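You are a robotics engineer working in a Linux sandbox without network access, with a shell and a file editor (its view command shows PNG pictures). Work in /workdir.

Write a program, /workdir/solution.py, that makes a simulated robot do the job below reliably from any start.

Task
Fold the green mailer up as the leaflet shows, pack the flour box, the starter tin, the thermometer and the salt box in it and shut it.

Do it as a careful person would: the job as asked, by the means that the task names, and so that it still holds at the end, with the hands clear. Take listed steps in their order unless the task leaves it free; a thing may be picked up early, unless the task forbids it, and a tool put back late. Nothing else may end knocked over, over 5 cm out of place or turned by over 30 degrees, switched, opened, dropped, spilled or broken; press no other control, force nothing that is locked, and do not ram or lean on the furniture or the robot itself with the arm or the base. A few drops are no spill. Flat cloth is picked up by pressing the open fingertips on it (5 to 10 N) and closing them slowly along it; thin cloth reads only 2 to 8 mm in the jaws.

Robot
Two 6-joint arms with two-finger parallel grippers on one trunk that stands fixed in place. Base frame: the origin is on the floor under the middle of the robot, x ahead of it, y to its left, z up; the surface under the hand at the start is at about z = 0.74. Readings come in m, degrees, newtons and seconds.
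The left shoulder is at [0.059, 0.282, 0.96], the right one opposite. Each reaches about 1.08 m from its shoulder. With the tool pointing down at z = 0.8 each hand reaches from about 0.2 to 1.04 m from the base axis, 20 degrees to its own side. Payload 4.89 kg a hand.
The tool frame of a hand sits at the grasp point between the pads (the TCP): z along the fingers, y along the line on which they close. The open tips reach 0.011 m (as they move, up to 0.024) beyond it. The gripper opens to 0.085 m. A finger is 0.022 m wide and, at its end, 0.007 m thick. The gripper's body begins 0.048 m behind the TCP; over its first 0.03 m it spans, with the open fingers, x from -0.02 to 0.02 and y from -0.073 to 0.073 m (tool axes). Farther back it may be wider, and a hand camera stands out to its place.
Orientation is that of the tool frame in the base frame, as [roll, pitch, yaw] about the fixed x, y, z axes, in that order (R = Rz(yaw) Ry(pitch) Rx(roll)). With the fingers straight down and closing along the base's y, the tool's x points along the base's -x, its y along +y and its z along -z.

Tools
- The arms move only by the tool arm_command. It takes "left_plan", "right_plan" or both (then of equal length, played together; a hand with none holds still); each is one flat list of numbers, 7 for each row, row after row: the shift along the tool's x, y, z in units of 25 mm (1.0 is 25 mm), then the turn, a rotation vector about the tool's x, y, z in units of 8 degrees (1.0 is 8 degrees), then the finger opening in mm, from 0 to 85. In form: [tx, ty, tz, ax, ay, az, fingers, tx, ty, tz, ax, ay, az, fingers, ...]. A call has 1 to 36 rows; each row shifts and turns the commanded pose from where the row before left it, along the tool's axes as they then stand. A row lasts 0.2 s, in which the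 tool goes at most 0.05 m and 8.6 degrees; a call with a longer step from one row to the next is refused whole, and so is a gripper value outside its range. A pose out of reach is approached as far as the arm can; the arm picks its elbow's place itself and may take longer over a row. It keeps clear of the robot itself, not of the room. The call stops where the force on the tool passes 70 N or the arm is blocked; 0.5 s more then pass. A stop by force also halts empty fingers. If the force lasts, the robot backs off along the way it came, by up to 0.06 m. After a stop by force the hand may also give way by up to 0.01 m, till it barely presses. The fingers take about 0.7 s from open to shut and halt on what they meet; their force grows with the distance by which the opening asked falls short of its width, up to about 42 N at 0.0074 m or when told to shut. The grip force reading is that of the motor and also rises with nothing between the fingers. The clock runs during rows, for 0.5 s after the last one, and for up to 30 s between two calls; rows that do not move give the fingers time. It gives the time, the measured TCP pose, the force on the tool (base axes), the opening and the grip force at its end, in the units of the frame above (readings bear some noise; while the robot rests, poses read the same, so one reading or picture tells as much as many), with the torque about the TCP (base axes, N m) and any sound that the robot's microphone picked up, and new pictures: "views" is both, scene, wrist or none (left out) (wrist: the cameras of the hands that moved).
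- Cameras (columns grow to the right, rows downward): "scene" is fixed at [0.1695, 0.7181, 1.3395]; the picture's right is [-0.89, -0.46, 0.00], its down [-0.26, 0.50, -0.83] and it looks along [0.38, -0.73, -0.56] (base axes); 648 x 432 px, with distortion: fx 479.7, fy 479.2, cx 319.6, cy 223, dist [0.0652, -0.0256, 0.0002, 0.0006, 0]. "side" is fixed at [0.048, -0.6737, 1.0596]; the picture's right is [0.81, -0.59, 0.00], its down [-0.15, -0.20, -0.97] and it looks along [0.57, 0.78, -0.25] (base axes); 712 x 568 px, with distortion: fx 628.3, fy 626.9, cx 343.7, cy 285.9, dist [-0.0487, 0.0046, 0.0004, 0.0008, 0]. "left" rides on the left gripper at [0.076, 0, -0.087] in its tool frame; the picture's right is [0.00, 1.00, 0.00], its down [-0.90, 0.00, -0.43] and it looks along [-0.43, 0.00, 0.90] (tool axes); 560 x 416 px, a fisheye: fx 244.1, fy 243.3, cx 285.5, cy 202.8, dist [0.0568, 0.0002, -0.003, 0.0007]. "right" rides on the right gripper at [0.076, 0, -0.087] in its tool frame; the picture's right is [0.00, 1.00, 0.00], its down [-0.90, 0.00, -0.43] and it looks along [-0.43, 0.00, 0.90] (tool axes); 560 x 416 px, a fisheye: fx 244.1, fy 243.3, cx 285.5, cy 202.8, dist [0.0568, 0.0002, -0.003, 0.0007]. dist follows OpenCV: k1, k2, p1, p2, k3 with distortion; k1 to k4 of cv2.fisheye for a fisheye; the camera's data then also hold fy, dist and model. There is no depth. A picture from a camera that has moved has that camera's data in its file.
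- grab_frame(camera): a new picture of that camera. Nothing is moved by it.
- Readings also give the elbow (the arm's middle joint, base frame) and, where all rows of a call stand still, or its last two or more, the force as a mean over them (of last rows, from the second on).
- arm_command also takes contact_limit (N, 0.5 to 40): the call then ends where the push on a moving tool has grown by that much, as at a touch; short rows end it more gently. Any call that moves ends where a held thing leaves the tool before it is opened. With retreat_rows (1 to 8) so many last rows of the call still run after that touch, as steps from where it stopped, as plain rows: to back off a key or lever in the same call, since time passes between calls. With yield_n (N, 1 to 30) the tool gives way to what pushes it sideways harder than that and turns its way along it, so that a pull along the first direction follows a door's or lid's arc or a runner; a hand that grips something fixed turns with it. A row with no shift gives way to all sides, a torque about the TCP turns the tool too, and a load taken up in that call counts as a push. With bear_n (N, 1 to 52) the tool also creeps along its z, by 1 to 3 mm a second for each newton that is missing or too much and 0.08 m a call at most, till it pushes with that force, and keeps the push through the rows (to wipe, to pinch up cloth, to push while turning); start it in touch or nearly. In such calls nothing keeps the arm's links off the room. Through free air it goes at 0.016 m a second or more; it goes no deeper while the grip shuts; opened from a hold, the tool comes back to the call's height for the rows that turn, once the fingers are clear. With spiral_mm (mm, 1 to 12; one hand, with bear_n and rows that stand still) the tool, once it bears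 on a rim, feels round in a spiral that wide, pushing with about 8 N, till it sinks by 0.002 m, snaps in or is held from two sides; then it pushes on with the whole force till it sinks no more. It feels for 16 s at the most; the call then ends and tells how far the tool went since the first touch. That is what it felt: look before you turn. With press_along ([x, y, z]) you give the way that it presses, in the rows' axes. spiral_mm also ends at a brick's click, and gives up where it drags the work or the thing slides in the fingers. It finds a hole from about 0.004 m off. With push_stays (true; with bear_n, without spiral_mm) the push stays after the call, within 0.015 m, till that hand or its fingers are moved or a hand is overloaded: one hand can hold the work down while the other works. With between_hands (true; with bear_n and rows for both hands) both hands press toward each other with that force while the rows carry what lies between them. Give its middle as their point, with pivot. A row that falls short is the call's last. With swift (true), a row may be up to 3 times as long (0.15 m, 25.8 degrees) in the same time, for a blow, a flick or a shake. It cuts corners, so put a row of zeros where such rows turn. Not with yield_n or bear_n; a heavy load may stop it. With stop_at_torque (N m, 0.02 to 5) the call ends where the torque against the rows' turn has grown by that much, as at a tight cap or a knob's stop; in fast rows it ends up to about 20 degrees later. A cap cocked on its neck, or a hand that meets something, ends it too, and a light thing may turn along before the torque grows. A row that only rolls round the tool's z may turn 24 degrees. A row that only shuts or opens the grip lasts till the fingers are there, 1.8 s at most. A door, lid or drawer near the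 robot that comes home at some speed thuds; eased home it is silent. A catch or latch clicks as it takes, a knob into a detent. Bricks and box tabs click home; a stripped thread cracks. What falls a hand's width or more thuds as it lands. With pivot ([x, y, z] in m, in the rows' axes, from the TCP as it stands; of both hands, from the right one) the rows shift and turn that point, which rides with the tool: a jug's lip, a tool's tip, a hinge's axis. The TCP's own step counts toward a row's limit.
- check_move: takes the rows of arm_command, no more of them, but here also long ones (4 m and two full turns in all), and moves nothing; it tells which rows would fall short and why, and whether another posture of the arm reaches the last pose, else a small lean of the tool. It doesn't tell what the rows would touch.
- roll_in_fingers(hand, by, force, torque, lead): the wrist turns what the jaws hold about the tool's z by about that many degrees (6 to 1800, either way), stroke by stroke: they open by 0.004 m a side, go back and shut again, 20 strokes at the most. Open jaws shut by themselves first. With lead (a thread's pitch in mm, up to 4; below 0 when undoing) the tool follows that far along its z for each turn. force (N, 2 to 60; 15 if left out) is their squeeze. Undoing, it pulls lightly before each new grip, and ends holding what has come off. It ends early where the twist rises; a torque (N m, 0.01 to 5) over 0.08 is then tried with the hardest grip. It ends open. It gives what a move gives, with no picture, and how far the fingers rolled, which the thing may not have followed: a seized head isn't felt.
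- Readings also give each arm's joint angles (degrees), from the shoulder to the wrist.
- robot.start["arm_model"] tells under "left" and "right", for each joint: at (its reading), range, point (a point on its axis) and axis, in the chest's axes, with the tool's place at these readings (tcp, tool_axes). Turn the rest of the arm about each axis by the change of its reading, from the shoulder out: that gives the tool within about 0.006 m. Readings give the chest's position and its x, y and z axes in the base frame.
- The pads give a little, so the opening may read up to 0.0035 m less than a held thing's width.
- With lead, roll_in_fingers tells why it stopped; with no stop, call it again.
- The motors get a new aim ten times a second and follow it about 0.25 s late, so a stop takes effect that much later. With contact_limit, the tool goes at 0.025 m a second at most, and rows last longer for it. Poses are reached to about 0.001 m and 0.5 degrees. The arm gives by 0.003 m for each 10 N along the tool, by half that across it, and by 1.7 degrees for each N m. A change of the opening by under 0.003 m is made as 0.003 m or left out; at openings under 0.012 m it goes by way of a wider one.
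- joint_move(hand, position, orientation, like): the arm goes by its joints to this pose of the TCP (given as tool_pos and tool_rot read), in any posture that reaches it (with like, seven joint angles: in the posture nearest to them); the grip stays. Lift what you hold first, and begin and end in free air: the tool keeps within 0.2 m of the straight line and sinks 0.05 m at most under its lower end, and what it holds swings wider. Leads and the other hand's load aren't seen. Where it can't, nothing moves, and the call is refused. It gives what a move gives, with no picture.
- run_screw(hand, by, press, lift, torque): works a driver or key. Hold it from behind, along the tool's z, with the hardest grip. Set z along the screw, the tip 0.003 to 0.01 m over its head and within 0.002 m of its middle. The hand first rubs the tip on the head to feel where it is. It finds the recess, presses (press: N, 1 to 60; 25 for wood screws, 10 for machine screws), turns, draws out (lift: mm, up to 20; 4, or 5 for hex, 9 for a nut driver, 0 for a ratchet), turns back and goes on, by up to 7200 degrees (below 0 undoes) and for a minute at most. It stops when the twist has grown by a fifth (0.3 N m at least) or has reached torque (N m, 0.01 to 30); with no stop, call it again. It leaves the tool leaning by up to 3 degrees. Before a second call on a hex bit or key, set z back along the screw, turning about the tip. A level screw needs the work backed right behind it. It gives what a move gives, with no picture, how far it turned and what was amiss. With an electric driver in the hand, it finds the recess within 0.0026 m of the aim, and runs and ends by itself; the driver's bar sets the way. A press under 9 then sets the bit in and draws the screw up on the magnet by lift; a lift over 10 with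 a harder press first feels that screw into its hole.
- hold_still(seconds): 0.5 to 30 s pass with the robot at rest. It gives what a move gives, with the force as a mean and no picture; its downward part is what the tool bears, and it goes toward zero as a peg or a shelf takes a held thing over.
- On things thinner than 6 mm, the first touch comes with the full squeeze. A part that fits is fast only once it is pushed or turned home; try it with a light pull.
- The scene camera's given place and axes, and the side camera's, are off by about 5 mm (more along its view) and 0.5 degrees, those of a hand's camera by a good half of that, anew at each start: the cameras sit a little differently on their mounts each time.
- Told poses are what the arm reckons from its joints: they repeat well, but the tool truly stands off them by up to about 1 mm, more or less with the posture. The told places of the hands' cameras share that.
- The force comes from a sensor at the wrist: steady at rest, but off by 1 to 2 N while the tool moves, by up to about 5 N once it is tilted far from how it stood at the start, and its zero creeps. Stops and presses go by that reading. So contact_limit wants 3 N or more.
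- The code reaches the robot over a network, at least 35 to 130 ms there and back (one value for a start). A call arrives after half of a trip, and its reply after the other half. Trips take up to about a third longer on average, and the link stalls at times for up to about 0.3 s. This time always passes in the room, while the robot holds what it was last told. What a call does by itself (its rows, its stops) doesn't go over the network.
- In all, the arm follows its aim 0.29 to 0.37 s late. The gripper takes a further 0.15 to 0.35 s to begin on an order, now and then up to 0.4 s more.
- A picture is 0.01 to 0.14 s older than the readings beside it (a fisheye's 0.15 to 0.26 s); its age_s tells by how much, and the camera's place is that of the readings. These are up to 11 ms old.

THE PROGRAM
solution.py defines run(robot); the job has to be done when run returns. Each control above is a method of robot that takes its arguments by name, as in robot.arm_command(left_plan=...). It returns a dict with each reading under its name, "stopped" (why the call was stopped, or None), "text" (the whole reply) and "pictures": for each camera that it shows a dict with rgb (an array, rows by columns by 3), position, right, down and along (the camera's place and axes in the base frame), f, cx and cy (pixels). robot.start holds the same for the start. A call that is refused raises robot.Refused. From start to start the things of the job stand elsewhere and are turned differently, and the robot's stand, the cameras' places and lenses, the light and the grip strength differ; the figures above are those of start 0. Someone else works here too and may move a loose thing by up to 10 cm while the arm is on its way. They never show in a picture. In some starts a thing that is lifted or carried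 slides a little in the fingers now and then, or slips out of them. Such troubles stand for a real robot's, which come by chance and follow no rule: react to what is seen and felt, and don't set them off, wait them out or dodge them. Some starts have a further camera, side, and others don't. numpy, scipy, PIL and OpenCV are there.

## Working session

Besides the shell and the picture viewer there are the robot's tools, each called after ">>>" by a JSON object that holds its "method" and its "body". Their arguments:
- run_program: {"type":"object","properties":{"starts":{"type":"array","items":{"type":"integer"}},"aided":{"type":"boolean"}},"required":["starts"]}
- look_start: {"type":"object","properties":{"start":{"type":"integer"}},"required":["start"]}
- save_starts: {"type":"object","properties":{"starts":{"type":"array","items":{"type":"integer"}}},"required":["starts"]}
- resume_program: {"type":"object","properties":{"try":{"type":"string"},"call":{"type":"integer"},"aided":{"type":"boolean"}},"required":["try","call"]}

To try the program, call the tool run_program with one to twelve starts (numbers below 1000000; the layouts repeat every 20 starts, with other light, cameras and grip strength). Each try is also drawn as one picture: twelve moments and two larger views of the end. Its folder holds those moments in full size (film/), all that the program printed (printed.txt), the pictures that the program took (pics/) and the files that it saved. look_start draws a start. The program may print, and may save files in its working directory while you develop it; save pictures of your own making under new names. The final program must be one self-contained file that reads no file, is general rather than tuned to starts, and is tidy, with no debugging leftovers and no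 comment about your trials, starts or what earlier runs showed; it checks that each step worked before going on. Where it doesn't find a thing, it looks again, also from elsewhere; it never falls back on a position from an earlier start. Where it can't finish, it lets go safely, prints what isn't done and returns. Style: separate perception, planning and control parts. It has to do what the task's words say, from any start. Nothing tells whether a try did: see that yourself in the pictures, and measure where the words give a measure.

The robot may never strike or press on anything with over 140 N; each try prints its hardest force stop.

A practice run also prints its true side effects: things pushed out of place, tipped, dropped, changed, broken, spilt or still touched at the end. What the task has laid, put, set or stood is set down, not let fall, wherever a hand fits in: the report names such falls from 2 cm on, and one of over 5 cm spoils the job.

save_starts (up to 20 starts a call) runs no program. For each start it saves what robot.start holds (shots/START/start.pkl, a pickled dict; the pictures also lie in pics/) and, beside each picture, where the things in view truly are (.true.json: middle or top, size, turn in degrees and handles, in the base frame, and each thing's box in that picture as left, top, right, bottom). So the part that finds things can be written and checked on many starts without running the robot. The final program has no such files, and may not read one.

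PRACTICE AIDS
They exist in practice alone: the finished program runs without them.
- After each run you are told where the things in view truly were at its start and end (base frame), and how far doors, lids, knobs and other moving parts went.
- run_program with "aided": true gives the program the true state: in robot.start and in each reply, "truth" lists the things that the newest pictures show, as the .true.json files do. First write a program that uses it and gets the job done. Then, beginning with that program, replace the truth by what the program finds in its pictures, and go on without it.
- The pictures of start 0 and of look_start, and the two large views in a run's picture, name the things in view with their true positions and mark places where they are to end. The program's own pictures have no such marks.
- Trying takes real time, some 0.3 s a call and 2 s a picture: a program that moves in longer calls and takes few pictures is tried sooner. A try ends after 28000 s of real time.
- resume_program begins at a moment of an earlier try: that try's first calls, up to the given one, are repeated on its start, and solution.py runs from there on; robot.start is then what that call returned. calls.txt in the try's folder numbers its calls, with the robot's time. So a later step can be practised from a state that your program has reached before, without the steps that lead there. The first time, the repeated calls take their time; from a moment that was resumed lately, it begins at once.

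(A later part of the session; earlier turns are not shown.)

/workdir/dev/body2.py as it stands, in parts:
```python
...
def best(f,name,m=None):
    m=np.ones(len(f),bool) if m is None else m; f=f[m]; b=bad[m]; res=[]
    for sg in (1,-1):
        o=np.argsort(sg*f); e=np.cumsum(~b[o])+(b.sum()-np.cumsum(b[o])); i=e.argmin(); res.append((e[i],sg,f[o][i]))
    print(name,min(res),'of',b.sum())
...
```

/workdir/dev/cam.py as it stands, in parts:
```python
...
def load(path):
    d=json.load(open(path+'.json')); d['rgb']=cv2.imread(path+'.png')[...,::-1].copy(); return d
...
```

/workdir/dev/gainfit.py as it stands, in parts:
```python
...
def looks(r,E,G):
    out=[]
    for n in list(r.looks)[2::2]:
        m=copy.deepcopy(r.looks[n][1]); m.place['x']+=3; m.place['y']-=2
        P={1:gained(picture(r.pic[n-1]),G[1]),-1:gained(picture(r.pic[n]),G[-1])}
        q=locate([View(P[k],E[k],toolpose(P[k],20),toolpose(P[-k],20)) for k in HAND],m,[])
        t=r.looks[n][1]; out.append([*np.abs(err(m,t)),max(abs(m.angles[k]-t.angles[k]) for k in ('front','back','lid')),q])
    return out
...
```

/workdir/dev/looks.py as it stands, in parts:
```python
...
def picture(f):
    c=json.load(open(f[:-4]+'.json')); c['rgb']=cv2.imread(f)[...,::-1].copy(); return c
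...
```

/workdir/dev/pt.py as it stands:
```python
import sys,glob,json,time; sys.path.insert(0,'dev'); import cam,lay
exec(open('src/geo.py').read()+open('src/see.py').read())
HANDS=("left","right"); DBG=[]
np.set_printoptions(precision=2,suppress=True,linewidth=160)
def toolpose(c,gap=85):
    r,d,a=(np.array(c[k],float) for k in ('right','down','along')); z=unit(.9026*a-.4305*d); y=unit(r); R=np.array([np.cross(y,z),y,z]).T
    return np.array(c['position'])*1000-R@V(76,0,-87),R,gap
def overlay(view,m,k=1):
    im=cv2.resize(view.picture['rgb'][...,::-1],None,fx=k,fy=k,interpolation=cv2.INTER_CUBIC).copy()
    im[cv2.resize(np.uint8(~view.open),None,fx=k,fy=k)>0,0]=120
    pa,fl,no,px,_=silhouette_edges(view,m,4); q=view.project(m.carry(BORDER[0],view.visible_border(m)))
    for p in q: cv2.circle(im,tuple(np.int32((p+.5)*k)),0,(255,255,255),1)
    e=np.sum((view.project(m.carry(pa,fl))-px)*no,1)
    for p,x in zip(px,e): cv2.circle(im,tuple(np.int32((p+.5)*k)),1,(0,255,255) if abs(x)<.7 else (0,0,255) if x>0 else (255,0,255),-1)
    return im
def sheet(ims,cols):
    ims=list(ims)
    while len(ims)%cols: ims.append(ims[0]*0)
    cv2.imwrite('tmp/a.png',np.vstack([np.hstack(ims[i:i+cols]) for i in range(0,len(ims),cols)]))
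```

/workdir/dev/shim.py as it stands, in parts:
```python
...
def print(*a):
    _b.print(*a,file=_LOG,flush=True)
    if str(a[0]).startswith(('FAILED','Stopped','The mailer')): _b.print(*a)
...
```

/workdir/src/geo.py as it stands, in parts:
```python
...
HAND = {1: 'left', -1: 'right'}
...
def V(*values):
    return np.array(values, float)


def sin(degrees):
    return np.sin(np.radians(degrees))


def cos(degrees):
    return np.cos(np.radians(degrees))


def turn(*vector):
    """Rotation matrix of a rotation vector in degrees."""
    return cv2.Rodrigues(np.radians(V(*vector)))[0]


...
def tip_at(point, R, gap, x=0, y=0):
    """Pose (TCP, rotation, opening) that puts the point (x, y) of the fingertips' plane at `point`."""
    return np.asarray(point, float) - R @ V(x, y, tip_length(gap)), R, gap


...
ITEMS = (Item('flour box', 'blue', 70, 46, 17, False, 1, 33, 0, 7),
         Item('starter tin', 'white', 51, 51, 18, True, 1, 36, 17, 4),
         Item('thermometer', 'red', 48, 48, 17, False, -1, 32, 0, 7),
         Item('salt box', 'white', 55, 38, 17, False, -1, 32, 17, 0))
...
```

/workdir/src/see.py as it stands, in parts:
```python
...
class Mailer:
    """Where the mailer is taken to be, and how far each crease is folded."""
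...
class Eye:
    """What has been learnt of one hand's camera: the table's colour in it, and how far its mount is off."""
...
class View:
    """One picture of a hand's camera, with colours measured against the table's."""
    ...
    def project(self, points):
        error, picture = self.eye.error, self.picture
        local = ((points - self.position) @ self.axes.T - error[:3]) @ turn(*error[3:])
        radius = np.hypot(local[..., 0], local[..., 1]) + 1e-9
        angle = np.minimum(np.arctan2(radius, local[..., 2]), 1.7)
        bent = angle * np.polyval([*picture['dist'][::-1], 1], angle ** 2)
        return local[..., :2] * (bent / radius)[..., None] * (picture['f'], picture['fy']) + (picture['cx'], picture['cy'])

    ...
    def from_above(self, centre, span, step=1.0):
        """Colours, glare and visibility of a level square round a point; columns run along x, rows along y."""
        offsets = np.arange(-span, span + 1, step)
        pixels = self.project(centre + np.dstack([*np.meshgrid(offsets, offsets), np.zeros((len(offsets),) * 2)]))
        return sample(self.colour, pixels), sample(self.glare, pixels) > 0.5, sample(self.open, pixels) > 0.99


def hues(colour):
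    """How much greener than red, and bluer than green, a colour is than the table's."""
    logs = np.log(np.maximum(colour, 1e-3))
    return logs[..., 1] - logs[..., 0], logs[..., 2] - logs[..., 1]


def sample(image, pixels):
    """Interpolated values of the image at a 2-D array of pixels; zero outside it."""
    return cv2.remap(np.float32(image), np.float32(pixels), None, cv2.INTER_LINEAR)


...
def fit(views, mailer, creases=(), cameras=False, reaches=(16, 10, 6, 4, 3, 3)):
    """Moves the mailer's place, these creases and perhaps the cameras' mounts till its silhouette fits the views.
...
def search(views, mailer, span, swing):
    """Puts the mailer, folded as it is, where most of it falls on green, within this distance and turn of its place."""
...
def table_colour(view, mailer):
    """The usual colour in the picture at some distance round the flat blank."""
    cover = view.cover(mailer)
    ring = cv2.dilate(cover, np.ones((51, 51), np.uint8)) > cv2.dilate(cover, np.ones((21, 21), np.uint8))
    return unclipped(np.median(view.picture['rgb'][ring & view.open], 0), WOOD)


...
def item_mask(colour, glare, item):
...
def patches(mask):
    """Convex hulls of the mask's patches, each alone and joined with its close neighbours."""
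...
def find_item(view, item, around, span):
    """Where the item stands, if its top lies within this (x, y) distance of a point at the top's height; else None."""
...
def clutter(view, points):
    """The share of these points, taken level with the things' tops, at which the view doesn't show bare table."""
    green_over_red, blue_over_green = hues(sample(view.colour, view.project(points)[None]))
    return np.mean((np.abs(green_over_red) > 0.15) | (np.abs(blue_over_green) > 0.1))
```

```bash
cd /workdir; ls runs/083_start618/pics | wc -l; ls runs/083_start618/pics | grep right.png | tr '\n' ' '; echo; cat dev/gain.py
```

```text
390
000_right.png 004_right.png 016_right.png 026_right.png 033_right.png 039_right.png 057_right.png 063_right.png 082_right.png 103_right.png 123_right.png 127_right.png 143_right.png 164_right.png 170_right.png 185_right.png 201_right.png 228_right.png 233_right.png 254_right.png 273_right.png 283_right.png 298_right.png 307_right.png 310_right.png 314_right.png 318_right.png 322_right.png 326_right.png 330_right.png 334_right.png 339_right.png 343_right.png 347_right.png 351_right.png 355_right.png 359_right.png 363_right.png 368_right.png 372_right.png 376_right.png 380_right.png 384_right.png 410_right.png 413_right.png 417_right.png 421_right.png 425_right.png 429_right.png 433_right.png 438_right.png 442_right.png 446_right.png 450_right.png 454_right.png 458_right.png 462_right.png 466_right.png 470_right.png 475_right.png 479_right.png 483_right.png 487_right.png 513_right.png 516_right.png 520_right.png 524_right.png 528_right.png 532_right.png 536_right.png 540_right.png 544_right.png 548_right.png 553_right.png 557_right.png 561_right.png 565_right.png 569_right.png 573_right.png 577_right.png 581_right.png 585_right.png 589_right.png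 615_right.png 618_right.png 622_right.png 626_right.png 630_right.png 634_right.png 638_right.png 642_right.png 647_right.png 651_right.png 655_right.png 659_right.png 663_right.png 667_right.png 671_right.png 675_right.png 679_right.png 683_right.png 687_right.png 691_right.png 717_right.png 720_right.png 724_right.png 728_right.png 732_right.png 736_right.png 740_right.png 745_right.png 749_right.png 753_right.png 757_right.png 761_right.png 765_right.png 769_right.png 773_right.png 777_right.png 781_right.png 785_right.png 789_right.png 794_right.png 819_right.png 
# replays the packing pictures of earlier runs at other exposures: gain.py PART LEVEL...
import os; SEE=os.environ.get('SEE','src/see.py')
exec(open('dev/looks.py').read()); exec(open(SEE).read())
from collections import Counter
rng=np.random.default_rng(0)
def gained(P,g):
    if g==1: return P
    x=np.clip(P['rgb']*g,0,255)+rng.normal(0,1.5,P['rgb'].shape); return dict(P,rgb=np.uint8(np.clip(x,0,255).round()))
FAR=(V(0,0,3000),np.eye(3),20)
def cases(r):
    L=open(r.dir+'/log.txt').read().split('\n'); gap={1:[(0,85)],-1:[(0,85)]}
    for l in L:
        k=re.match(r'\s+\[(\d+)\] [lr] \[',l)
        if k:
            for h,g in re.findall(r'([lr]) \[.*?\] F\[.*?\] g([\d.]+)',l): gap[1 if h=='l' else -1].append((int(k[1]),min(float(g),85)))
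    out=[]; seg=None
    for l in L:
        k=re.match(r'DO \[(\d+)\] pack (.*)',l)
        if k: seg=[int(k[1]),next(i for i in ITEMS if i.name==k[2]),None]; last=seg[0]; good=False
        k=re.match(r'\s+\[(\d+)\] [lr] \[',l)
        if k: last=int(k[1])
        k=re.search(r'span 8: \(array\(\[(.*?),(.*?)\]\), (-?\d+)',l)
        if k and seg and seg[0] in r.looks:
            m=r.looks[seg[0]][1]; c=m.origin+m.axes@V(float(k[1]),float(k[2]),0); item=seg[1]
            calls=[n for n,f in r.pic.items() if seg[0]-1<=n<=last+2 and HAND[item.side] in f]
            out.append((item,c,int(k[3])+m.place['yaw'],m,[(n,[g for j,g in gap[item.side] if j<=n][-1]) for n in calls]))
    return out
def eyes(r,level):
    n=list(r.looks)[1]; E=r.eyes(list(r.looks)[2]); G={}
    for side,k in ((1,n-1),(-1,n)):
        G[side]=g=1 if not level or E[side].table_colour[1]>240 else level/E[side].table_colour[0]
        P=gained(picture(r.pic[k]),g); e=Eye(gained(picture(f'{r.dir}/pics/000_{HAND[side]}.png'),g)); e.error=E[side].error
        e.table_colour=table_colour(View(P,e,toolpose(P,20),FAR),r.looks[n][1]); E[side]=e
    return E,G
RUNS=[d[5:] for d in sorted(glob.glob('runs/058*')+glob.glob('runs/06[78]*')+glob.glob('runs/072*'))]
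if __name__=='__main__':
  part=int(sys.argv[1])
  for level in map(int,sys.argv[2:]):
    C=Counter(); ER={i.name:[] for i in ITEMS}; miss=[]
    for name in RUNS[part::2]:
        r=Run(name); E,G=eyes(r,level)
        for item,c,yaw,m,pics in cases(r):
            for j,(n,gap) in enumerate(pics):
                P=gained(picture(r.pic[n]),G[item.side]); v=View(P,E[item.side],toolpose(P,gap),FAR); close=j>=len(pics)-2
                f=find_item(v,item,c+UP*item.height,25 if j<len(pics)-1 else 8)
                C[item.name[:5],'close' if close else 'far','n']+=1
                if f: C[item.name[:5],'close' if close else 'far','ok']+=1; ER[item.name].append((np.linalg.norm(f.centre[:2]-c[:2]),0 if item.round else abs((f.yaw-yaw+45)%90-45)))
                elif close: miss.append(f'{name[9:]}:{n}')
    print(level,'  '.join(f"{i.name[:5]} far {C[i.name[:5],'far','ok']}/{C[i.name[:5],'far','n']} close {C[i.name[:5],'close','ok']}/{C[i.name[:5],'close','n']} e{np.percentile(ER[i.name] or [(0,0)],95,0).round(1).tolist()}" for i in ITEMS),miss[:5],flush=True)
```

View /workdir/runs/083_start618/film.png

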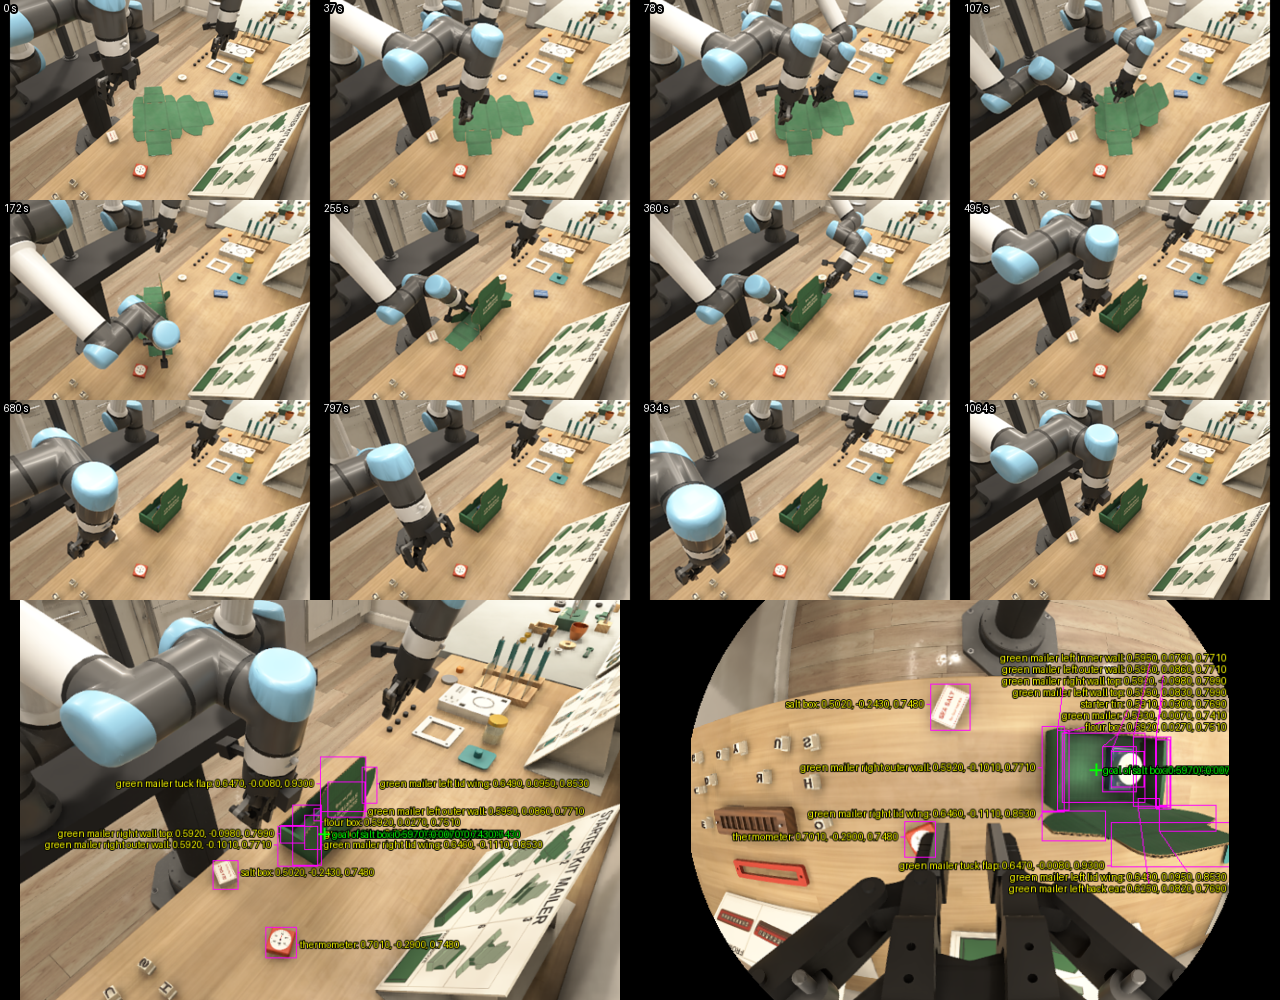

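```bash
cd /workdir && sed -n 255,345p runs/083_start618/calls.txt | awk '{printf "%s:%s ", $1, substr($4,1,5)}'; echo; python3 - <<'E'
from PIL import Image,ImageDraw
d='runs/083_start618/pics/'
N=[298,307,310,314,318,322,326,330,334,339,343,347]
W=Image.new('RGB',(4*420,3*312))
for i,n in enumerate(N):
    W.paste(Image.open(d+f'{n}_right.png').resize((420,312),Image.LANCZOS),(i%4*420,i//4*312)); ImageDraw.Draw(W).text((i%4*420+3,i//4*312+3),str(n),fill='yellow')
W.save('tmp/v.png')
E
cat dev/looks.py
```

```text
255:arm_c 256:hold_ 257:grab_ 258:arm_c 259:arm_c 260:arm_c 261:arm_c 262:arm_c 263:hold_ 264:grab_ 265:grab_ 266:arm_c 267:hold_ 268:grab_ 269:check 270:arm_c 271:hold_ 272:grab_ 273:check 274:arm_c 275:hold_ 276:grab_ 277:arm_c 278:arm_c 279:hold_ 280:grab_ 281:check 282:arm_c 283:hold_ 284:grab_ 285:check 286:arm_c 287:hold_ 288:grab_ 289:arm_c 290:arm_c 291:hold_ 292:grab_ 293:check 294:arm_c 295:hold_ 296:grab_ 297:check 298:arm_c 299:hold_ 300:grab_ 301:arm_c 302:arm_c 303:hold_ 304:grab_ 305:check 306:arm_c 307:hold_ 308:grab_ 309:check 310:arm_c 311:hold_ 312:grab_ 313:arm_c 314:arm_c 315:hold_ 316:grab_ 317:check 318:arm_c 319:hold_ 320:grab_ 321:check 322:arm_c 323:hold_ 324:grab_ 325:arm_c 326:arm_c 327:hold_ 328:grab_ 329:check 330:arm_c 331:hold_ 332:grab_ 333:check 334:arm_c 335:hold_ 336:grab_ 337:arm_c 338:arm_c 339:hold_ 340:grab_ 341:arm_c 342:hold_ 343:grab_ 344:arm_c 345:hold_ 
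exec(open('dev/pt.py').read())
SHORT={'front':'F','back':'B','lid':'L','tuck':'T',**{f'{h} {n}':h[0]+t for h in HAND.values() for n,t in (('front ear','fe'),('back ear','be'),('outer','o'),('top','t'),('inner','i'),('wing','w'))}}
LONG={v:k for k,v in SHORT.items()}
def picture(f):
    c=json.load(open(f[:-4]+'.json')); c['rgb']=cv2.imread(f)[...,::-1].copy(); return c
class Run:
    def __init__(s,name):
        s.dir=sorted(glob.glob(f'runs/{name}*'))[0]
        F=sorted((f for f in glob.glob(s.dir+'/pics/*.png') if not f.split('/')[-1].startswith('000')),key=lambda f:int(f.split('/')[-1].split('_')[0]))
        G=[int(l.split()[0]) for l in open(s.dir+'/calls.txt') if 'grab_frame' in l]
        assert len(F)==len(G),(len(F),len(G)); s.pic=dict(zip(G,F)); s.looks={}
        L=open(s.dir+'/log.txt').read().split('\n')
        for l,st in zip(L,L[1:]):
            if l.startswith('LOOK'):
                n=int(l.split('[')[1].split(']')[0]); S=eval(st.split(None,2)[2]); m=Mailer(0,0,0); m.place.update(S['place']); m.angles.update(S['angles'])
                t=copy.deepcopy(m); e=re.search(r'err \[(.*?)\] (\S+)',l)
                if e:
                    d=m.axes@V(*map(float,e[1].split()),0); t.place['x']-=d[0]; t.place['y']-=d[1]; t.place['yaw']-=float(e[2])
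                    for k,v in re.findall(r'(\w+)=-?\d+/(-?\d+)',l): t.angles[LONG[k]]=float(v)
                s.looks[n]=(S,m,t)
    def eyes(s,n):
        S=s.looks[min([k for k in s.looks if k>=n] or [max(s.looks)])][0]; E={}
        for side in HAND:
            E[side]=e=Eye.__new__(Eye); e.error=V(*S['eyes'][side][0]); e.table_colour=V(*S['eyes'][side][1])
        return E
    def views(s,n,E=None):
        E=E or s.eyes(n); P={1:picture(s.pic[n-1]),-1:picture(s.pic[n])}
        return [View(P[k],E[k],toolpose(P[k],20),toolpose(P[-k],20)) for k in HAND]
    def view(s,n,gap=20,E=None):
        E=E or s.eyes(n); P=picture(s.pic[n]); k=1 if 'left' in s.pic[n] else -1
        return View(P,E[k],toolpose(P,gap),(V(0,0,3000),np.eye(3),20))
def err(m,t): return np.r_[((m.origin-t.origin)@t.axes)[:2],m.place['yaw']-t.place['yaw']]
```

View /workdir/tmp/v.png

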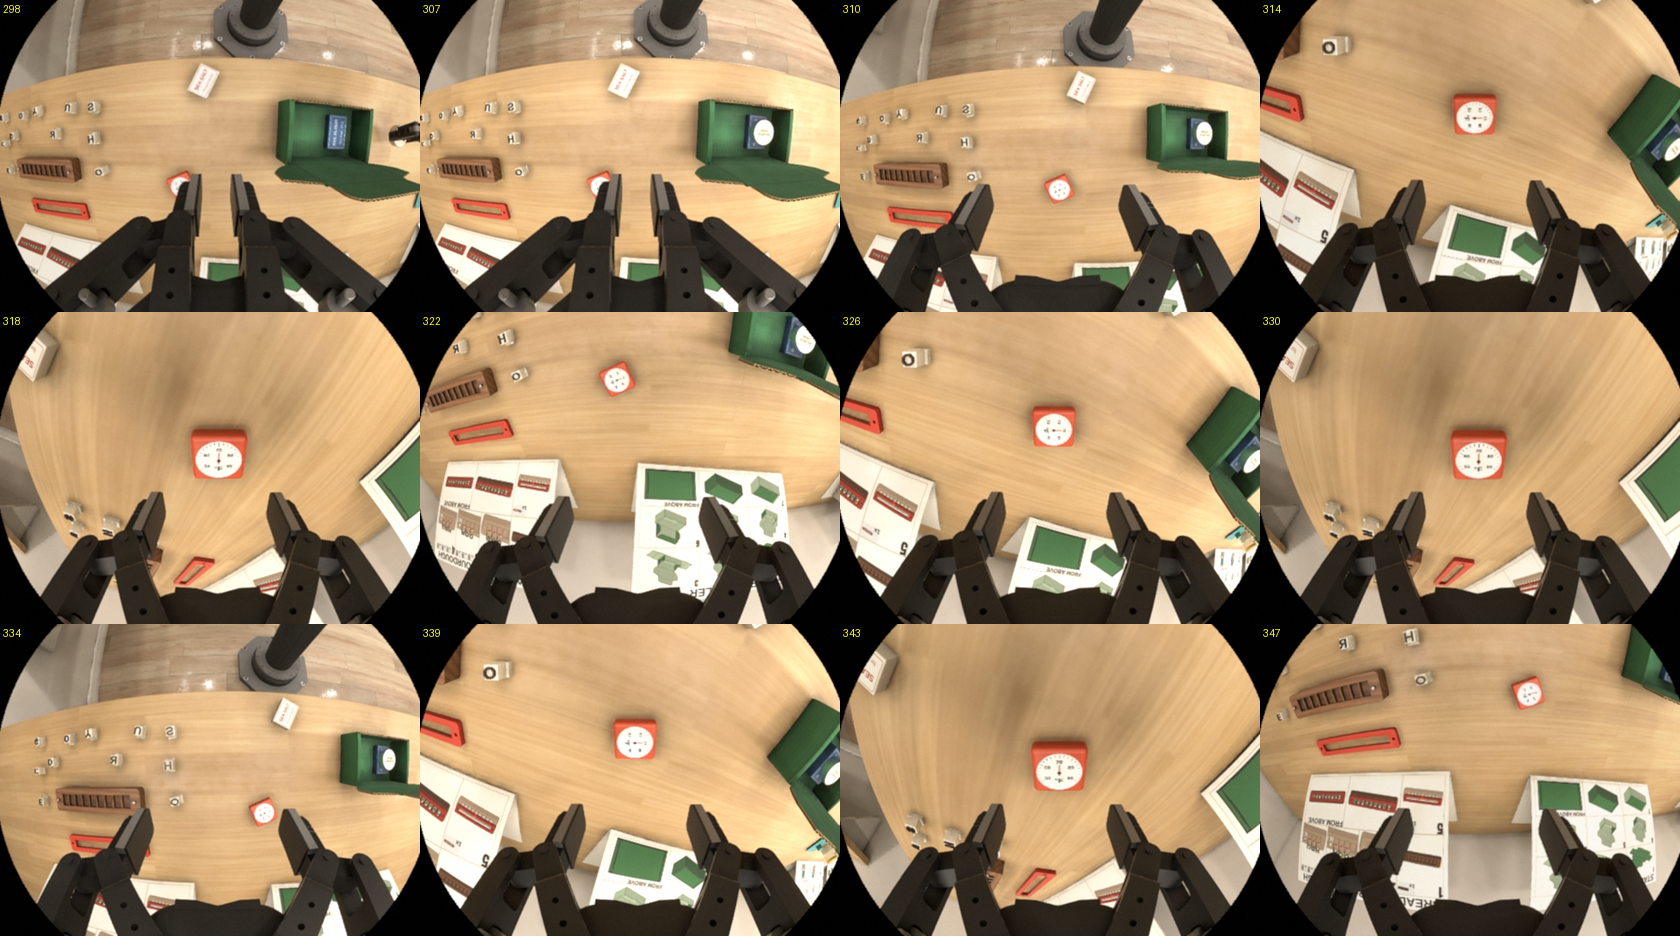

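```bash
cd /workdir && cat dev/pt.py | head -30; cat > tmp/t618.py <<'E'
exec(open('dev/looks.py').read())
d='runs/083_start618/pics/'
FAR=(V(0,0,3000),np.eye(3),20)
e=Eye(picture(d+'000_right.png')); print('start colour',e.table_colour)
P=picture(d+'016_right.png'); m=Mailer(577,-27,42); v=View(P,e,toolpose(P,20),FAR); print(fit([v],m),m.place)
e.table_colour=table_colour(v,m); print(e.table_colour)
item=ITEMS[2]; c=V(701,-290,757)
for n in (310,314,318,322,326,330,343):
    P=picture(d+f'{n}_right.png'); v=View(P,e,toolpose(P,70),FAR)
    f=find_item(v,item,c,25)
    ring=c+[(item.length/2+25)*V(cos(a),sin(a),0) for a in range(0,360,10)]
    g,b=hues(sample(v.colour,v.project(ring)[None]))
    print(n,f and (f.centre.round(1),round(f.yaw)),'clutter',round(clutter(v,ring),2),'g/r',np.percentile(g,[0,50,100]).round(2),'b/g',np.percentile(b,[0,50,100]).round(2))
    colour,glare,seen=v.from_above(c,68); mask=cv2.medianBlur(np.uint8(item_mask(colour,glare,item)&seen),3)
    print('    ',[np.round(cv2.minAreaRect(h)[1],1).tolist() for h in patches(mask)])
E
python3 tmp/t618.py
```

```text
import sys,glob,json,time; sys.path.insert(0,'dev'); import cam,lay
exec(open('src/geo.py').read()+open('src/see.py').read())
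HANDS=("left","right"); DBG=[]
np.set_printoptions(precision=2,suppress=True,linewidth=160)
def toolpose(c,gap=85):
    r,d,a=(np.array(c[k],float) for k in ('right','down','along')); z=unit(.9026*a-.4305*d); y=unit(r); R=np.array([np.cross(y,z),y,z]).T
    return np.array(c['position'])*1000-R@V(76,0,-87),R,gap
def overlay(view,m,k=1):
    im=cv2.resize(view.picture['rgb'][...,::-1],None,fx=k,fy=k,interpolation=cv2.INTER_CUBIC).copy()
    im[cv2.resize(np.uint8(~view.open),None,fx=k,fy=k)>0,0]=120
    pa,fl,no,px,_=silhouette_edges(view,m,4); q=view.project(m.carry(BORDER[0],view.visible_border(m)))
    for p in q: cv2.circle(im,tuple(np.int32((p+.5)*k)),0,(255,255,255),1)
    e=np.sum((view.project(m.carry(pa,fl))-px)*no,1)
    for p,x in zip(px,e): cv2.circle(im,tuple(np.int32((p+.5)*k)),1,(0,255,255) if abs(x)<.7 else (0,0,255) if x>0 else (255,0,255),-1)
    return im
def sheet(ims,cols):
    ims=list(ims)
    while len(ims)%cols: ims.append(ims[0]*0)
    cv2.imwrite('tmp/a.png',np.vstack([np.hstack(ims[i:i+cols]) for i in range(0,len(ims),cols)]))
start colour [223. 181. 132.]Traceback (most recent call last):
  File "/workdir/tmp/t618.py", line 5, in <module>
    P=picture(d+'016_right.png'); m=Mailer(577,-27,42); v=View(P,e,toolpose(P,20),FAR); print(fit([v],m),m.place)
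                                                                   ~~~~~~~~^^^^^^
  File "<string>", line 6, in toolpose
NameError: name 'unit' is not defined
```

```bash
cd /workdir && sed -i 's/^HANDS=("left","right"); DBG=\[\]/HANDS=("left","right"); DBG=[]\ndef unit(v): return np.asarray(v,float)\/np.linalg.norm(v)/' dev/pt.py && python3 tmp/t618.py
```

```text
start colour [223. 181. 132.]
[np.float64(0.8857142857142857)] {'x': np.float64(574.634040221155), 'y': np.float64(-21.316320006049136), 'z': 740.0, 'yaw': np.float64(41.53578729594892)}
[219. 183. 142.]
310 (array([ 701.9, -288.5,  740. ]), 23) clutter 0.0 g/r [-0.04 -0.03 -0.02] b/g [-0.09 -0.07 -0.04]
     [[52.2, 50.6], [52.2, 50.6]]
314 (array([ 698.4, -288.4,  740. ]), 113) clutter 0.17 g/r [-0.04 -0.04 -0.03] b/g [-0.12 -0.09 -0.07]
     [[53.7, 49.8], [53.7, 49.8]]
318 (array([ 701.4, -288.9,  740. ]), 113) clutter 0.47 g/r [-0.06 -0.04 -0.02] b/g [-0.12 -0.1  -0.07]
     [[49.4, 56.6], [49.4, 56.6]]
322 (array([ 698.1, -287.7,  740. ]), 113) clutter 0.0 g/r [-0.04 -0.03 -0.02] b/g [-0.09 -0.07 -0.05]
     [[50.6, 51.2], [50.6, 51.2]]
326 (array([ 698.4, -288.3,  740. ]), 113) clutter 0.17 g/r [-0.05 -0.03 -0.03] b/g [-0.11 -0.09 -0.07]
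     [[53.8, 49.8], [53.8, 49.8]]
330 (array([ 701.4, -288.7,  740. ]), 113) clutter 0.58 g/r [-0.06 -0.04 -0.02] b/g [-0.13 -0.1  -0.07]
     [[49.5, 57.0], [49.5, 57.0]]
343 (array([ 701.4, -288.8,  740. ]), 113) clutter 0.5 g/r [-0.06 -0.04 -0.02] b/g [-0.13 -0.1  -0.07]
     [[49.4, 56.8], [49.4, 56.8]]
```

```bash
cd /workdir && nproc && cat > dev/margins.py <<'E'
# close looks of all whole runs: margins of the recognition thresholds. margins.py PART N
exec(open('dev/looks.py').read()); import pickle,os
FAR=(V(0,0,3000),np.eye(3),20)
RUNS=sorted(d for k in ('056','058','067','068','072','078','082','083') for d in glob.glob(f'runs/{k}_*'))
def colours(d):
    F={h:sorted(glob.glob(f'{d}/pics/*_{h}.png'),key=lambda f:int(f.split('/')[-1].split('_')[0])) for h in HAND.values()}
    E={s:Eye(picture(F[h][0])) for s,h in HAND.items()}; P={s:picture(F[h][2]) for s,h in HAND.items()}
    vs=[View(P[s],E[s],toolpose(P[s],20),toolpose(P[-s],20)) for s in HAND]; m=Mailer(560,0,0); search(vs,m,260,64); q=fit(vs,m)
    for v in vs: v.eye.table_colour=table_colour(v,m)
    return F,E,m,q
if __name__=='__main__':
  out=[]
  for d in RUNS[int(sys.argv[1])::int(sys.argv[2])]:
    F,E,m,q=colours(d)
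    for s,h in HAND.items():
        for f in F[h]:
            c=json.load(open(f[:-4]+'.json')); p,R,_=toolpose(c)
            if p[2]>900 or R[2,2]>-0.95 or p[2]<800: continue
            P=picture(f)
            for item in ITEMS:
                if item.side!=s: continue
                tips=tip_at(V(0,0,0),R,item.width)[0]; c=p-tips; hgt=c[2]-746
                if min(abs(hgt-110),abs(hgt-55))>4: continue
                c[2]=740+item.height; v=View(P,E[s],toolpose(P,item.width+22),FAR)
                colour,glare,seen=v.from_above(c,85); mask=cv2.medianBlur(np.uint8(item_mask(colour,glare,item)&seen),3); best=None
                for hull in patches(mask):
                    middle,(length,width),yaw=cv2.minAreaRect(hull); filled=cv2.contourArea(hull)/max(length*width,1); middle=c[:2]-85+middle
                    if item.colour!='white':
                        flank=(v.position[:2]-middle)*item.height/2/(v.position[2]-c[2]); middle-=flank/2; length,width=(length,width)-np.abs(flank@turn(0,0,yaw)[:2,:2])
                    if length<width: length,width=width,length
                    mis=abs(length-item.length)+abs(width-item.width)+35*abs(filled-(0.8 if item.round else 0.94))
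                    if np.abs(middle-c[:2]).max()<25 and (not best or mis<best[0]): best=mis,middle,length,width,filled
                if best and best[0]<25:
                    ring=V(*best[1],c[2])+[(item.length/2+25)*V(cos(a),sin(a),0) for a in range(0,360,10)]
                    g,b=hues(sample(v.colour,v.project(ring)[None]))
                    out.append(dict(f=f,item=item.name,h=round(hgt),mis=best[0],off=np.abs(best[1]-c[:2]).max(),size=best[2:],clutter=clutter(v,ring),g=g[0],b=b[0],c=V(*best[1],c[2]),tc=E[s].table_colour))
  pickle.dump(out,open(f'tmp/marg{sys.argv[1]}.pkl','wb'))
E
time (for i in 0 1; do OMP_NUM_THREADS=1 python3 dev/margins.py $i 2 & done; wait)
python3 - <<'E'
import pickle,numpy as np
np.set_printoptions(precision=2,suppress=True,linewidth=160)
D=sum((pickle.load(open(f'/workdir/tmp/marg{i}.pkl','rb')) for i in range(2)),[])
print(len(D),len({d['f'][:17] for d in D}))
Q=[0,2,10,50,90,98,100]
for name in ('flour box','starter tin','thermometer','salt box'):
  for h in (110,55):
    S=[d for d in D if d['item']==name and abs(d['h']-h)<6]
    print(name,h,len(S))
    for k,fn in (('misfit',lambda d:d['mis']),('off',lambda d:d['off']),('clutter',lambda d:d['clutter']),('g/r',lambda d:np.median(d['g'])),('b/g',lambda d:np.median(d['b']))):
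        print('   ',k,np.percentile([fn(d) for d in S],Q))
E
```

```text
2
939 75
flour box 110 85
    misfit [1.66 1.76 2.08 3.24 5.   6.61 8.36]
    off [0.37 0.7  1.33 3.14 4.72 6.59 6.92]
    clutter [0.   0.   0.   0.   0.   0.02 0.25]
    g/r [-0.05 -0.01 -0.    0.01  0.02  0.02  0.02]
    b/g [-0.04 -0.03 -0.01  0.01  0.04  0.04  0.04]
flour box 55 81
    misfit [1.57 1.74 1.95 3.58 6.17 8.7  9.32]
    off [0.37 0.46 0.82 2.77 4.79 6.18 7.74]
    clutter [0.   0.   0.   0.   0.   0.07 0.25]
    g/r [-0.02 -0.01 -0.01  0.01  0.01  0.02  0.03]
    b/g [-0.05 -0.04 -0.02  0.    0.02  0.03  0.03]
starter tin 110 112
    misfit [ 0.2   2.05  3.28  6.11 24.1  24.94 24.99]
    off [0.   0.5  1.   3.5  6.87 9.14 9.94]
    clutter [0.   0.   0.   0.   0.03 0.06 0.08]
    g/r [-0.02 -0.01 -0.    0.01  0.02  0.03  0.04]
    b/g [-0.05 -0.03 -0.01  0.02  0.04  0.05  0.05]
starter tin 55 91
    misfit [ 0.62  1.73  3.27  6.31 19.67 24.41 24.75]
    off [0.25 0.5  0.8  2.5  4.75 5.97 6.  ]
    clutter [0.   0.   0.   0.   0.   0.01 0.03]
    g/r [-0.02 -0.01 -0.01  0.01  0.01  0.02  0.03]
    b/g [-0.06 -0.04 -0.03 -0.    0.02  0.02  0.03]
thermometer 110 106
    misfit [1.14 1.25 1.52 3.24 4.14 4.31 4.91]
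    off [0.29 0.4  0.88 2.51 4.65 6.22 7.64]
    clutter [0.   0.   0.   0.   0.33 0.39 0.44]
    g/r [-0.05 -0.04 -0.04 -0.01 -0.   -0.    0.  ]
    b/g [-0.1  -0.1  -0.09 -0.03  0.    0.01  0.02]
thermometer 55 106
    misfit [1.35 1.51 1.67 4.04 4.72 5.49 5.56]
    off [0.13 0.39 0.69 2.67 4.82 6.92 8.02]
    clutter [0.   0.   0.   0.   0.81 0.86 0.89]
    g/r [-0.05 -0.04 -0.04 -0.02 -0.01 -0.01 -0.  ]
    b/g [-0.11 -0.11 -0.11 -0.05 -0.02 -0.02 -0.01]
salt box 110 178
    misfit [ 1.55  1.73  2.08 20.5  21.97 22.32 24.98]
    off [0.3  0.54 1.02 2.57 4.78 7.65 9.48]
    clutter [0.   0.   0.   0.   0.25 0.33 0.36]
    g/r [-0.05 -0.04 -0.03 -0.01 -0.    0.    0.01]
    b/g [-0.1  -0.09 -0.09 -0.03 -0.    0.01  0.02]
salt box 55 180
    misfit [ 1.03  1.63  2.01 20.92 21.83 23.7  24.73]
    off [0.5  0.6  1.02 2.75 5.36 6.83 9.5 ]
    clutter [0.   0.   0.   0.   0.81 0.86 0.92]
    g/r [-0.05 -0.04 -0.04 -0.02 -0.01 -0.   -0.  ]
    b/g [-0.11 -0.11 -0.11 -0.04 -0.02 -0.01  0.  ]
real	0m55.269s
user	1m27.959s
sys	0m14.680s
```

```bash
cd /workdir && cat > tmp/m2.py <<'E'
exec(open('dev/looks.py').read()); import pickle
FAR=(V(0,0,3000),np.eye(3),20)
D=sum((pickle.load(open(f'/workdir/tmp/marg{i}.pkl','rb')) for i in range(2)),[])
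D=[d for d in D if d['mis']<15]
by={}
for d in D: by.setdefault(d['f'][5:17],[]).append(d)
print('lowest ring b/g',sorted((round(float(min(np.median(d['b']) for d in S)),3),k) for k,S in by.items())[:10])
print('highest ring b/g',sorted((round(float(max(np.median(d['b']) for d in S)),3),k) for k,S in by.items())[-6:])
print('worst misfits',sorted((round(float(d['mis']),1),d['item'],d['f'][5:]) for d in D)[-12:])
R={}; seen=set()
for d in D:
    key=(d['f'][5:17],d['item'],d['h']>80)
    if key in seen: continue
    seen.add(key); item=next(i for i in ITEMS if i.name==d['item']); P=picture(d['f']); e=Eye.__new__(Eye); e.error=np.zeros(6); e.table_colour=d['tc']
    v=View(P,e,toolpose(P,item.width+22),FAR); colour,glare,_=v.from_above(d['c'],85); g,b=hues(colour); m=item_mask(colour,glare,item)
    yy,xx=np.mgrid[-85:86,-85:86]; r=np.hypot(xx,yy); table=cv2.medianBlur(np.uint8(np.clip(colour[...,2]*100,0,255)),121)/100
    sel=(r<item.width/2-2) if item.colour!='red' else (r<30)&(g<-0.15)
    R.setdefault(d['item'],[]).append((np.median(g[sel]),np.median(b[sel]),np.median((colour[...,2]/table)[sel]),glare[sel].mean()))
for k,v in R.items():
    print(k,len(v))
    for n,col in zip(('g/r','b/g','blue/table','glare'),np.array(v).T): print('   ',n,np.percentile(col,[0,2,10,50,90,98,100]))
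E
python3 tmp/m2.py
```

```text
lowest ring b/g [(-0.11, '083_start618'), (-0.091, '056_start107'), (-0.085, '078_start547'), (-0.083, '067_start218'), (-0.083, '072_start403'), (-0.076, '078_start592'), (-0.071, '068_start301'), (-0.07, '083_start614'), (-0.067, '067_start207'), (-0.065, '082_start606')]
highest ring b/g [(0.043, '082_start602'), (0.044, '056_start101'), (0.045, '072_start402'), (0.048, '083_start618'), (0.049, '067_start215'), (0.055, '083_start617')]
worst misfits [(9.3, 'starter tin', '078_start528/pics/281_left.png'), (9.5, 'starter tin', '058_start134/pics/288_left.png'), (9.5, 'starter tin', '067_start212/pics/340_left.png'), (10.1, 'starter tin', '068_start316/pics/307_left.png'), (10.2, 'starter tin', '058_start139/pics/305_left.png'), (10.2, 'starter tin', '078_start401/pics/297_left.png'), (10.4, 'starter tin', '067_start202/pics/296_left.png'), (10.8, 'starter tin', '068_start319/pics/293_left.png'), (10.9, 'starter tin', '082_start605/pics/289_left.png'), (11.5, 'starter tin', '078_start528/pics/285_left.png'), (11.6, 'starter tin', '058_start134/pics/292_left.png'), (12.6, 'starter tin', '078_start401/pics/301_left.png')]
flour box 150
    g/r [0.33 0.37 0.4  0.43 0.46 0.48 0.5 ]
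    b/g [0.37 0.51 0.53 0.57 0.6  0.62 0.63]
    blue/table [1.04 1.09 1.2  1.3  1.37 1.41 1.44]
    glare [0.   0.   0.   0.   0.   0.06 0.92]
starter tin 150
    g/r [-0.2  -0.09 -0.    0.12  0.16  0.18  0.22]
    b/g [-0.01 -0.   -0.    0.16  0.27  0.32  0.34]
    blue/table [1.14 1.29 1.43 1.69 1.8  1.84 1.85]
    glare [0.   0.   0.   0.   0.7  0.8  0.95]
thermometer 150
    g/r [-0.66 -0.64 -0.61 -0.53 -0.43 -0.35 -0.28]
    b/g [-0.1  -0.09 -0.06 -0.02  0.02  0.06  0.09]
    blue/table [0.48 0.51 0.54 0.62 0.73 0.78 0.87]
    glare [0. 0. 0. 0. 0. 0. 0.]
salt box 146
    g/r [-0.19 -0.08 -0.    0.1   0.12  0.13  0.14]
    b/g [0.04 0.08 0.14 0.17 0.21 0.24 0.27]
    blue/table [1.33 1.39 1.56 1.72 1.83 1.92 1.94]
    glare [0.   0.   0.   0.   0.11 0.55 0.68]
```

```bash
cd /workdir && cat > tmp/m3.py <<'E'
exec(open('dev/looks.py').read()); import pickle
FAR=(V(0,0,3000),np.eye(3),20)
A=sum((pickle.load(open(f'/workdir/tmp/marg{i}.pkl','rb')) for i in range(2)),[])
for name in ('flour box','starter tin','thermometer','salt box'):
  for lab,S in (('110',[d for d in A if d['item']==name and d['mis']<15 and d['h']>80]),('55',[d for d in A if d['item']==name and d['mis']<15 and d['h']<80]),('false',[d for d in A if d['item']==name and d['mis']>=15])):
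    if S: print(name,lab,len(S),*[np.percentile([d['size'][i] for d in S],[0,10,50,90,100]) for i in range(3)])
ims=[]
for d in sorted([d for d in A if d['item']=='starter tin' and d['mis']<15],key=lambda d:-d['mis'])[:8]:
    item=ITEMS[1]; P=picture(d['f']); e=Eye.__new__(Eye); e.error=np.zeros(6); e.table_colour=d['tc']
    v=View(P,e,toolpose(P,item.width+22),FAR); colour,glare,_=v.from_above(d['c'],85); m=item_mask(colour,glare,item)
    a=np.uint8(np.clip(colour*d['tc'],0,255))[35:136,35:136,::-1]; mm=np.uint8(m[35:136,35:136,None]*V(255,255,255))
    ims.append(cv2.resize(np.vstack([a,mm]),None,fx=2,fy=2,interpolation=cv2.INTER_NEAREST)); print(np.round(d['size'],2))
sheet(ims,8)
E
python3 tmp/m3.py
```

```text
flour box 110 85 [65.17 67.54 68.78 70.41 71.74] [43.94 44.76 45.74 46.69 47.9 ] [0.97 0.98 0.98 0.98 0.99]
flour box 55 81 [65.14 67.3  68.86 71.5  73.29] [43.05 44.37 45.61 46.79 48.63] [0.97 0.98 0.98 0.98 0.99]
starter tin 110 81 [45.96 48.   49.   50.   51.  ] [45.96 47.   48.   49.   50.91] [0.79 0.8  0.8  0.81 0.82]
starter tin 55 79 [45.   47.   49.   50.   52.32] [44. 46. 47. 49. 51.] [0.79 0.8  0.81 0.82 0.82]
starter tin false 43 [57.   58.79 60.25 63.66 65.74] [33.   37.   40.15 42.03 43.56] [0.69 0.74 0.81 0.92 0.96]
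thermometer 110 106 [46.48 47.07 48.47 49.75 50.14] [46.02 46.61 48.18 49.4  49.68] [0.96 0.97 0.97 0.97 0.98]
thermometer 55 106 [45.8  46.39 48.51 50.1  50.66] [45.68 46.07 48.   49.51 50.25] [0.96 0.97 0.97 0.97 0.98]
salt box 110 76 [53.74 54.   55.31 57.03 58.01] [36.77 37.53 38.27 39.48 40.05] [0.96 0.97 0.98 0.99 1.  ]
salt box 55 75 [50.82 53.77 55.44 57.6  59.18] [36.06 36.97 38.18 39.77 40.4 ] [0.93 0.97 0.98 0.98 1.  ]
salt box false 207 [36.77 38.89 40.31 41.54 42.71] [34.1 38.  40.  41.  42. ] [0.78 0.79 0.8  0.81 0.83]
[45.   45.    0.82]
[47.   44.    0.82]
[47.   44.    0.81]
[47.   45.    0.82]
[48.   44.    0.82]
[47.   45.    0.81]
[45.96 45.96  0.8 ]
[48.   44.    0.81]
```

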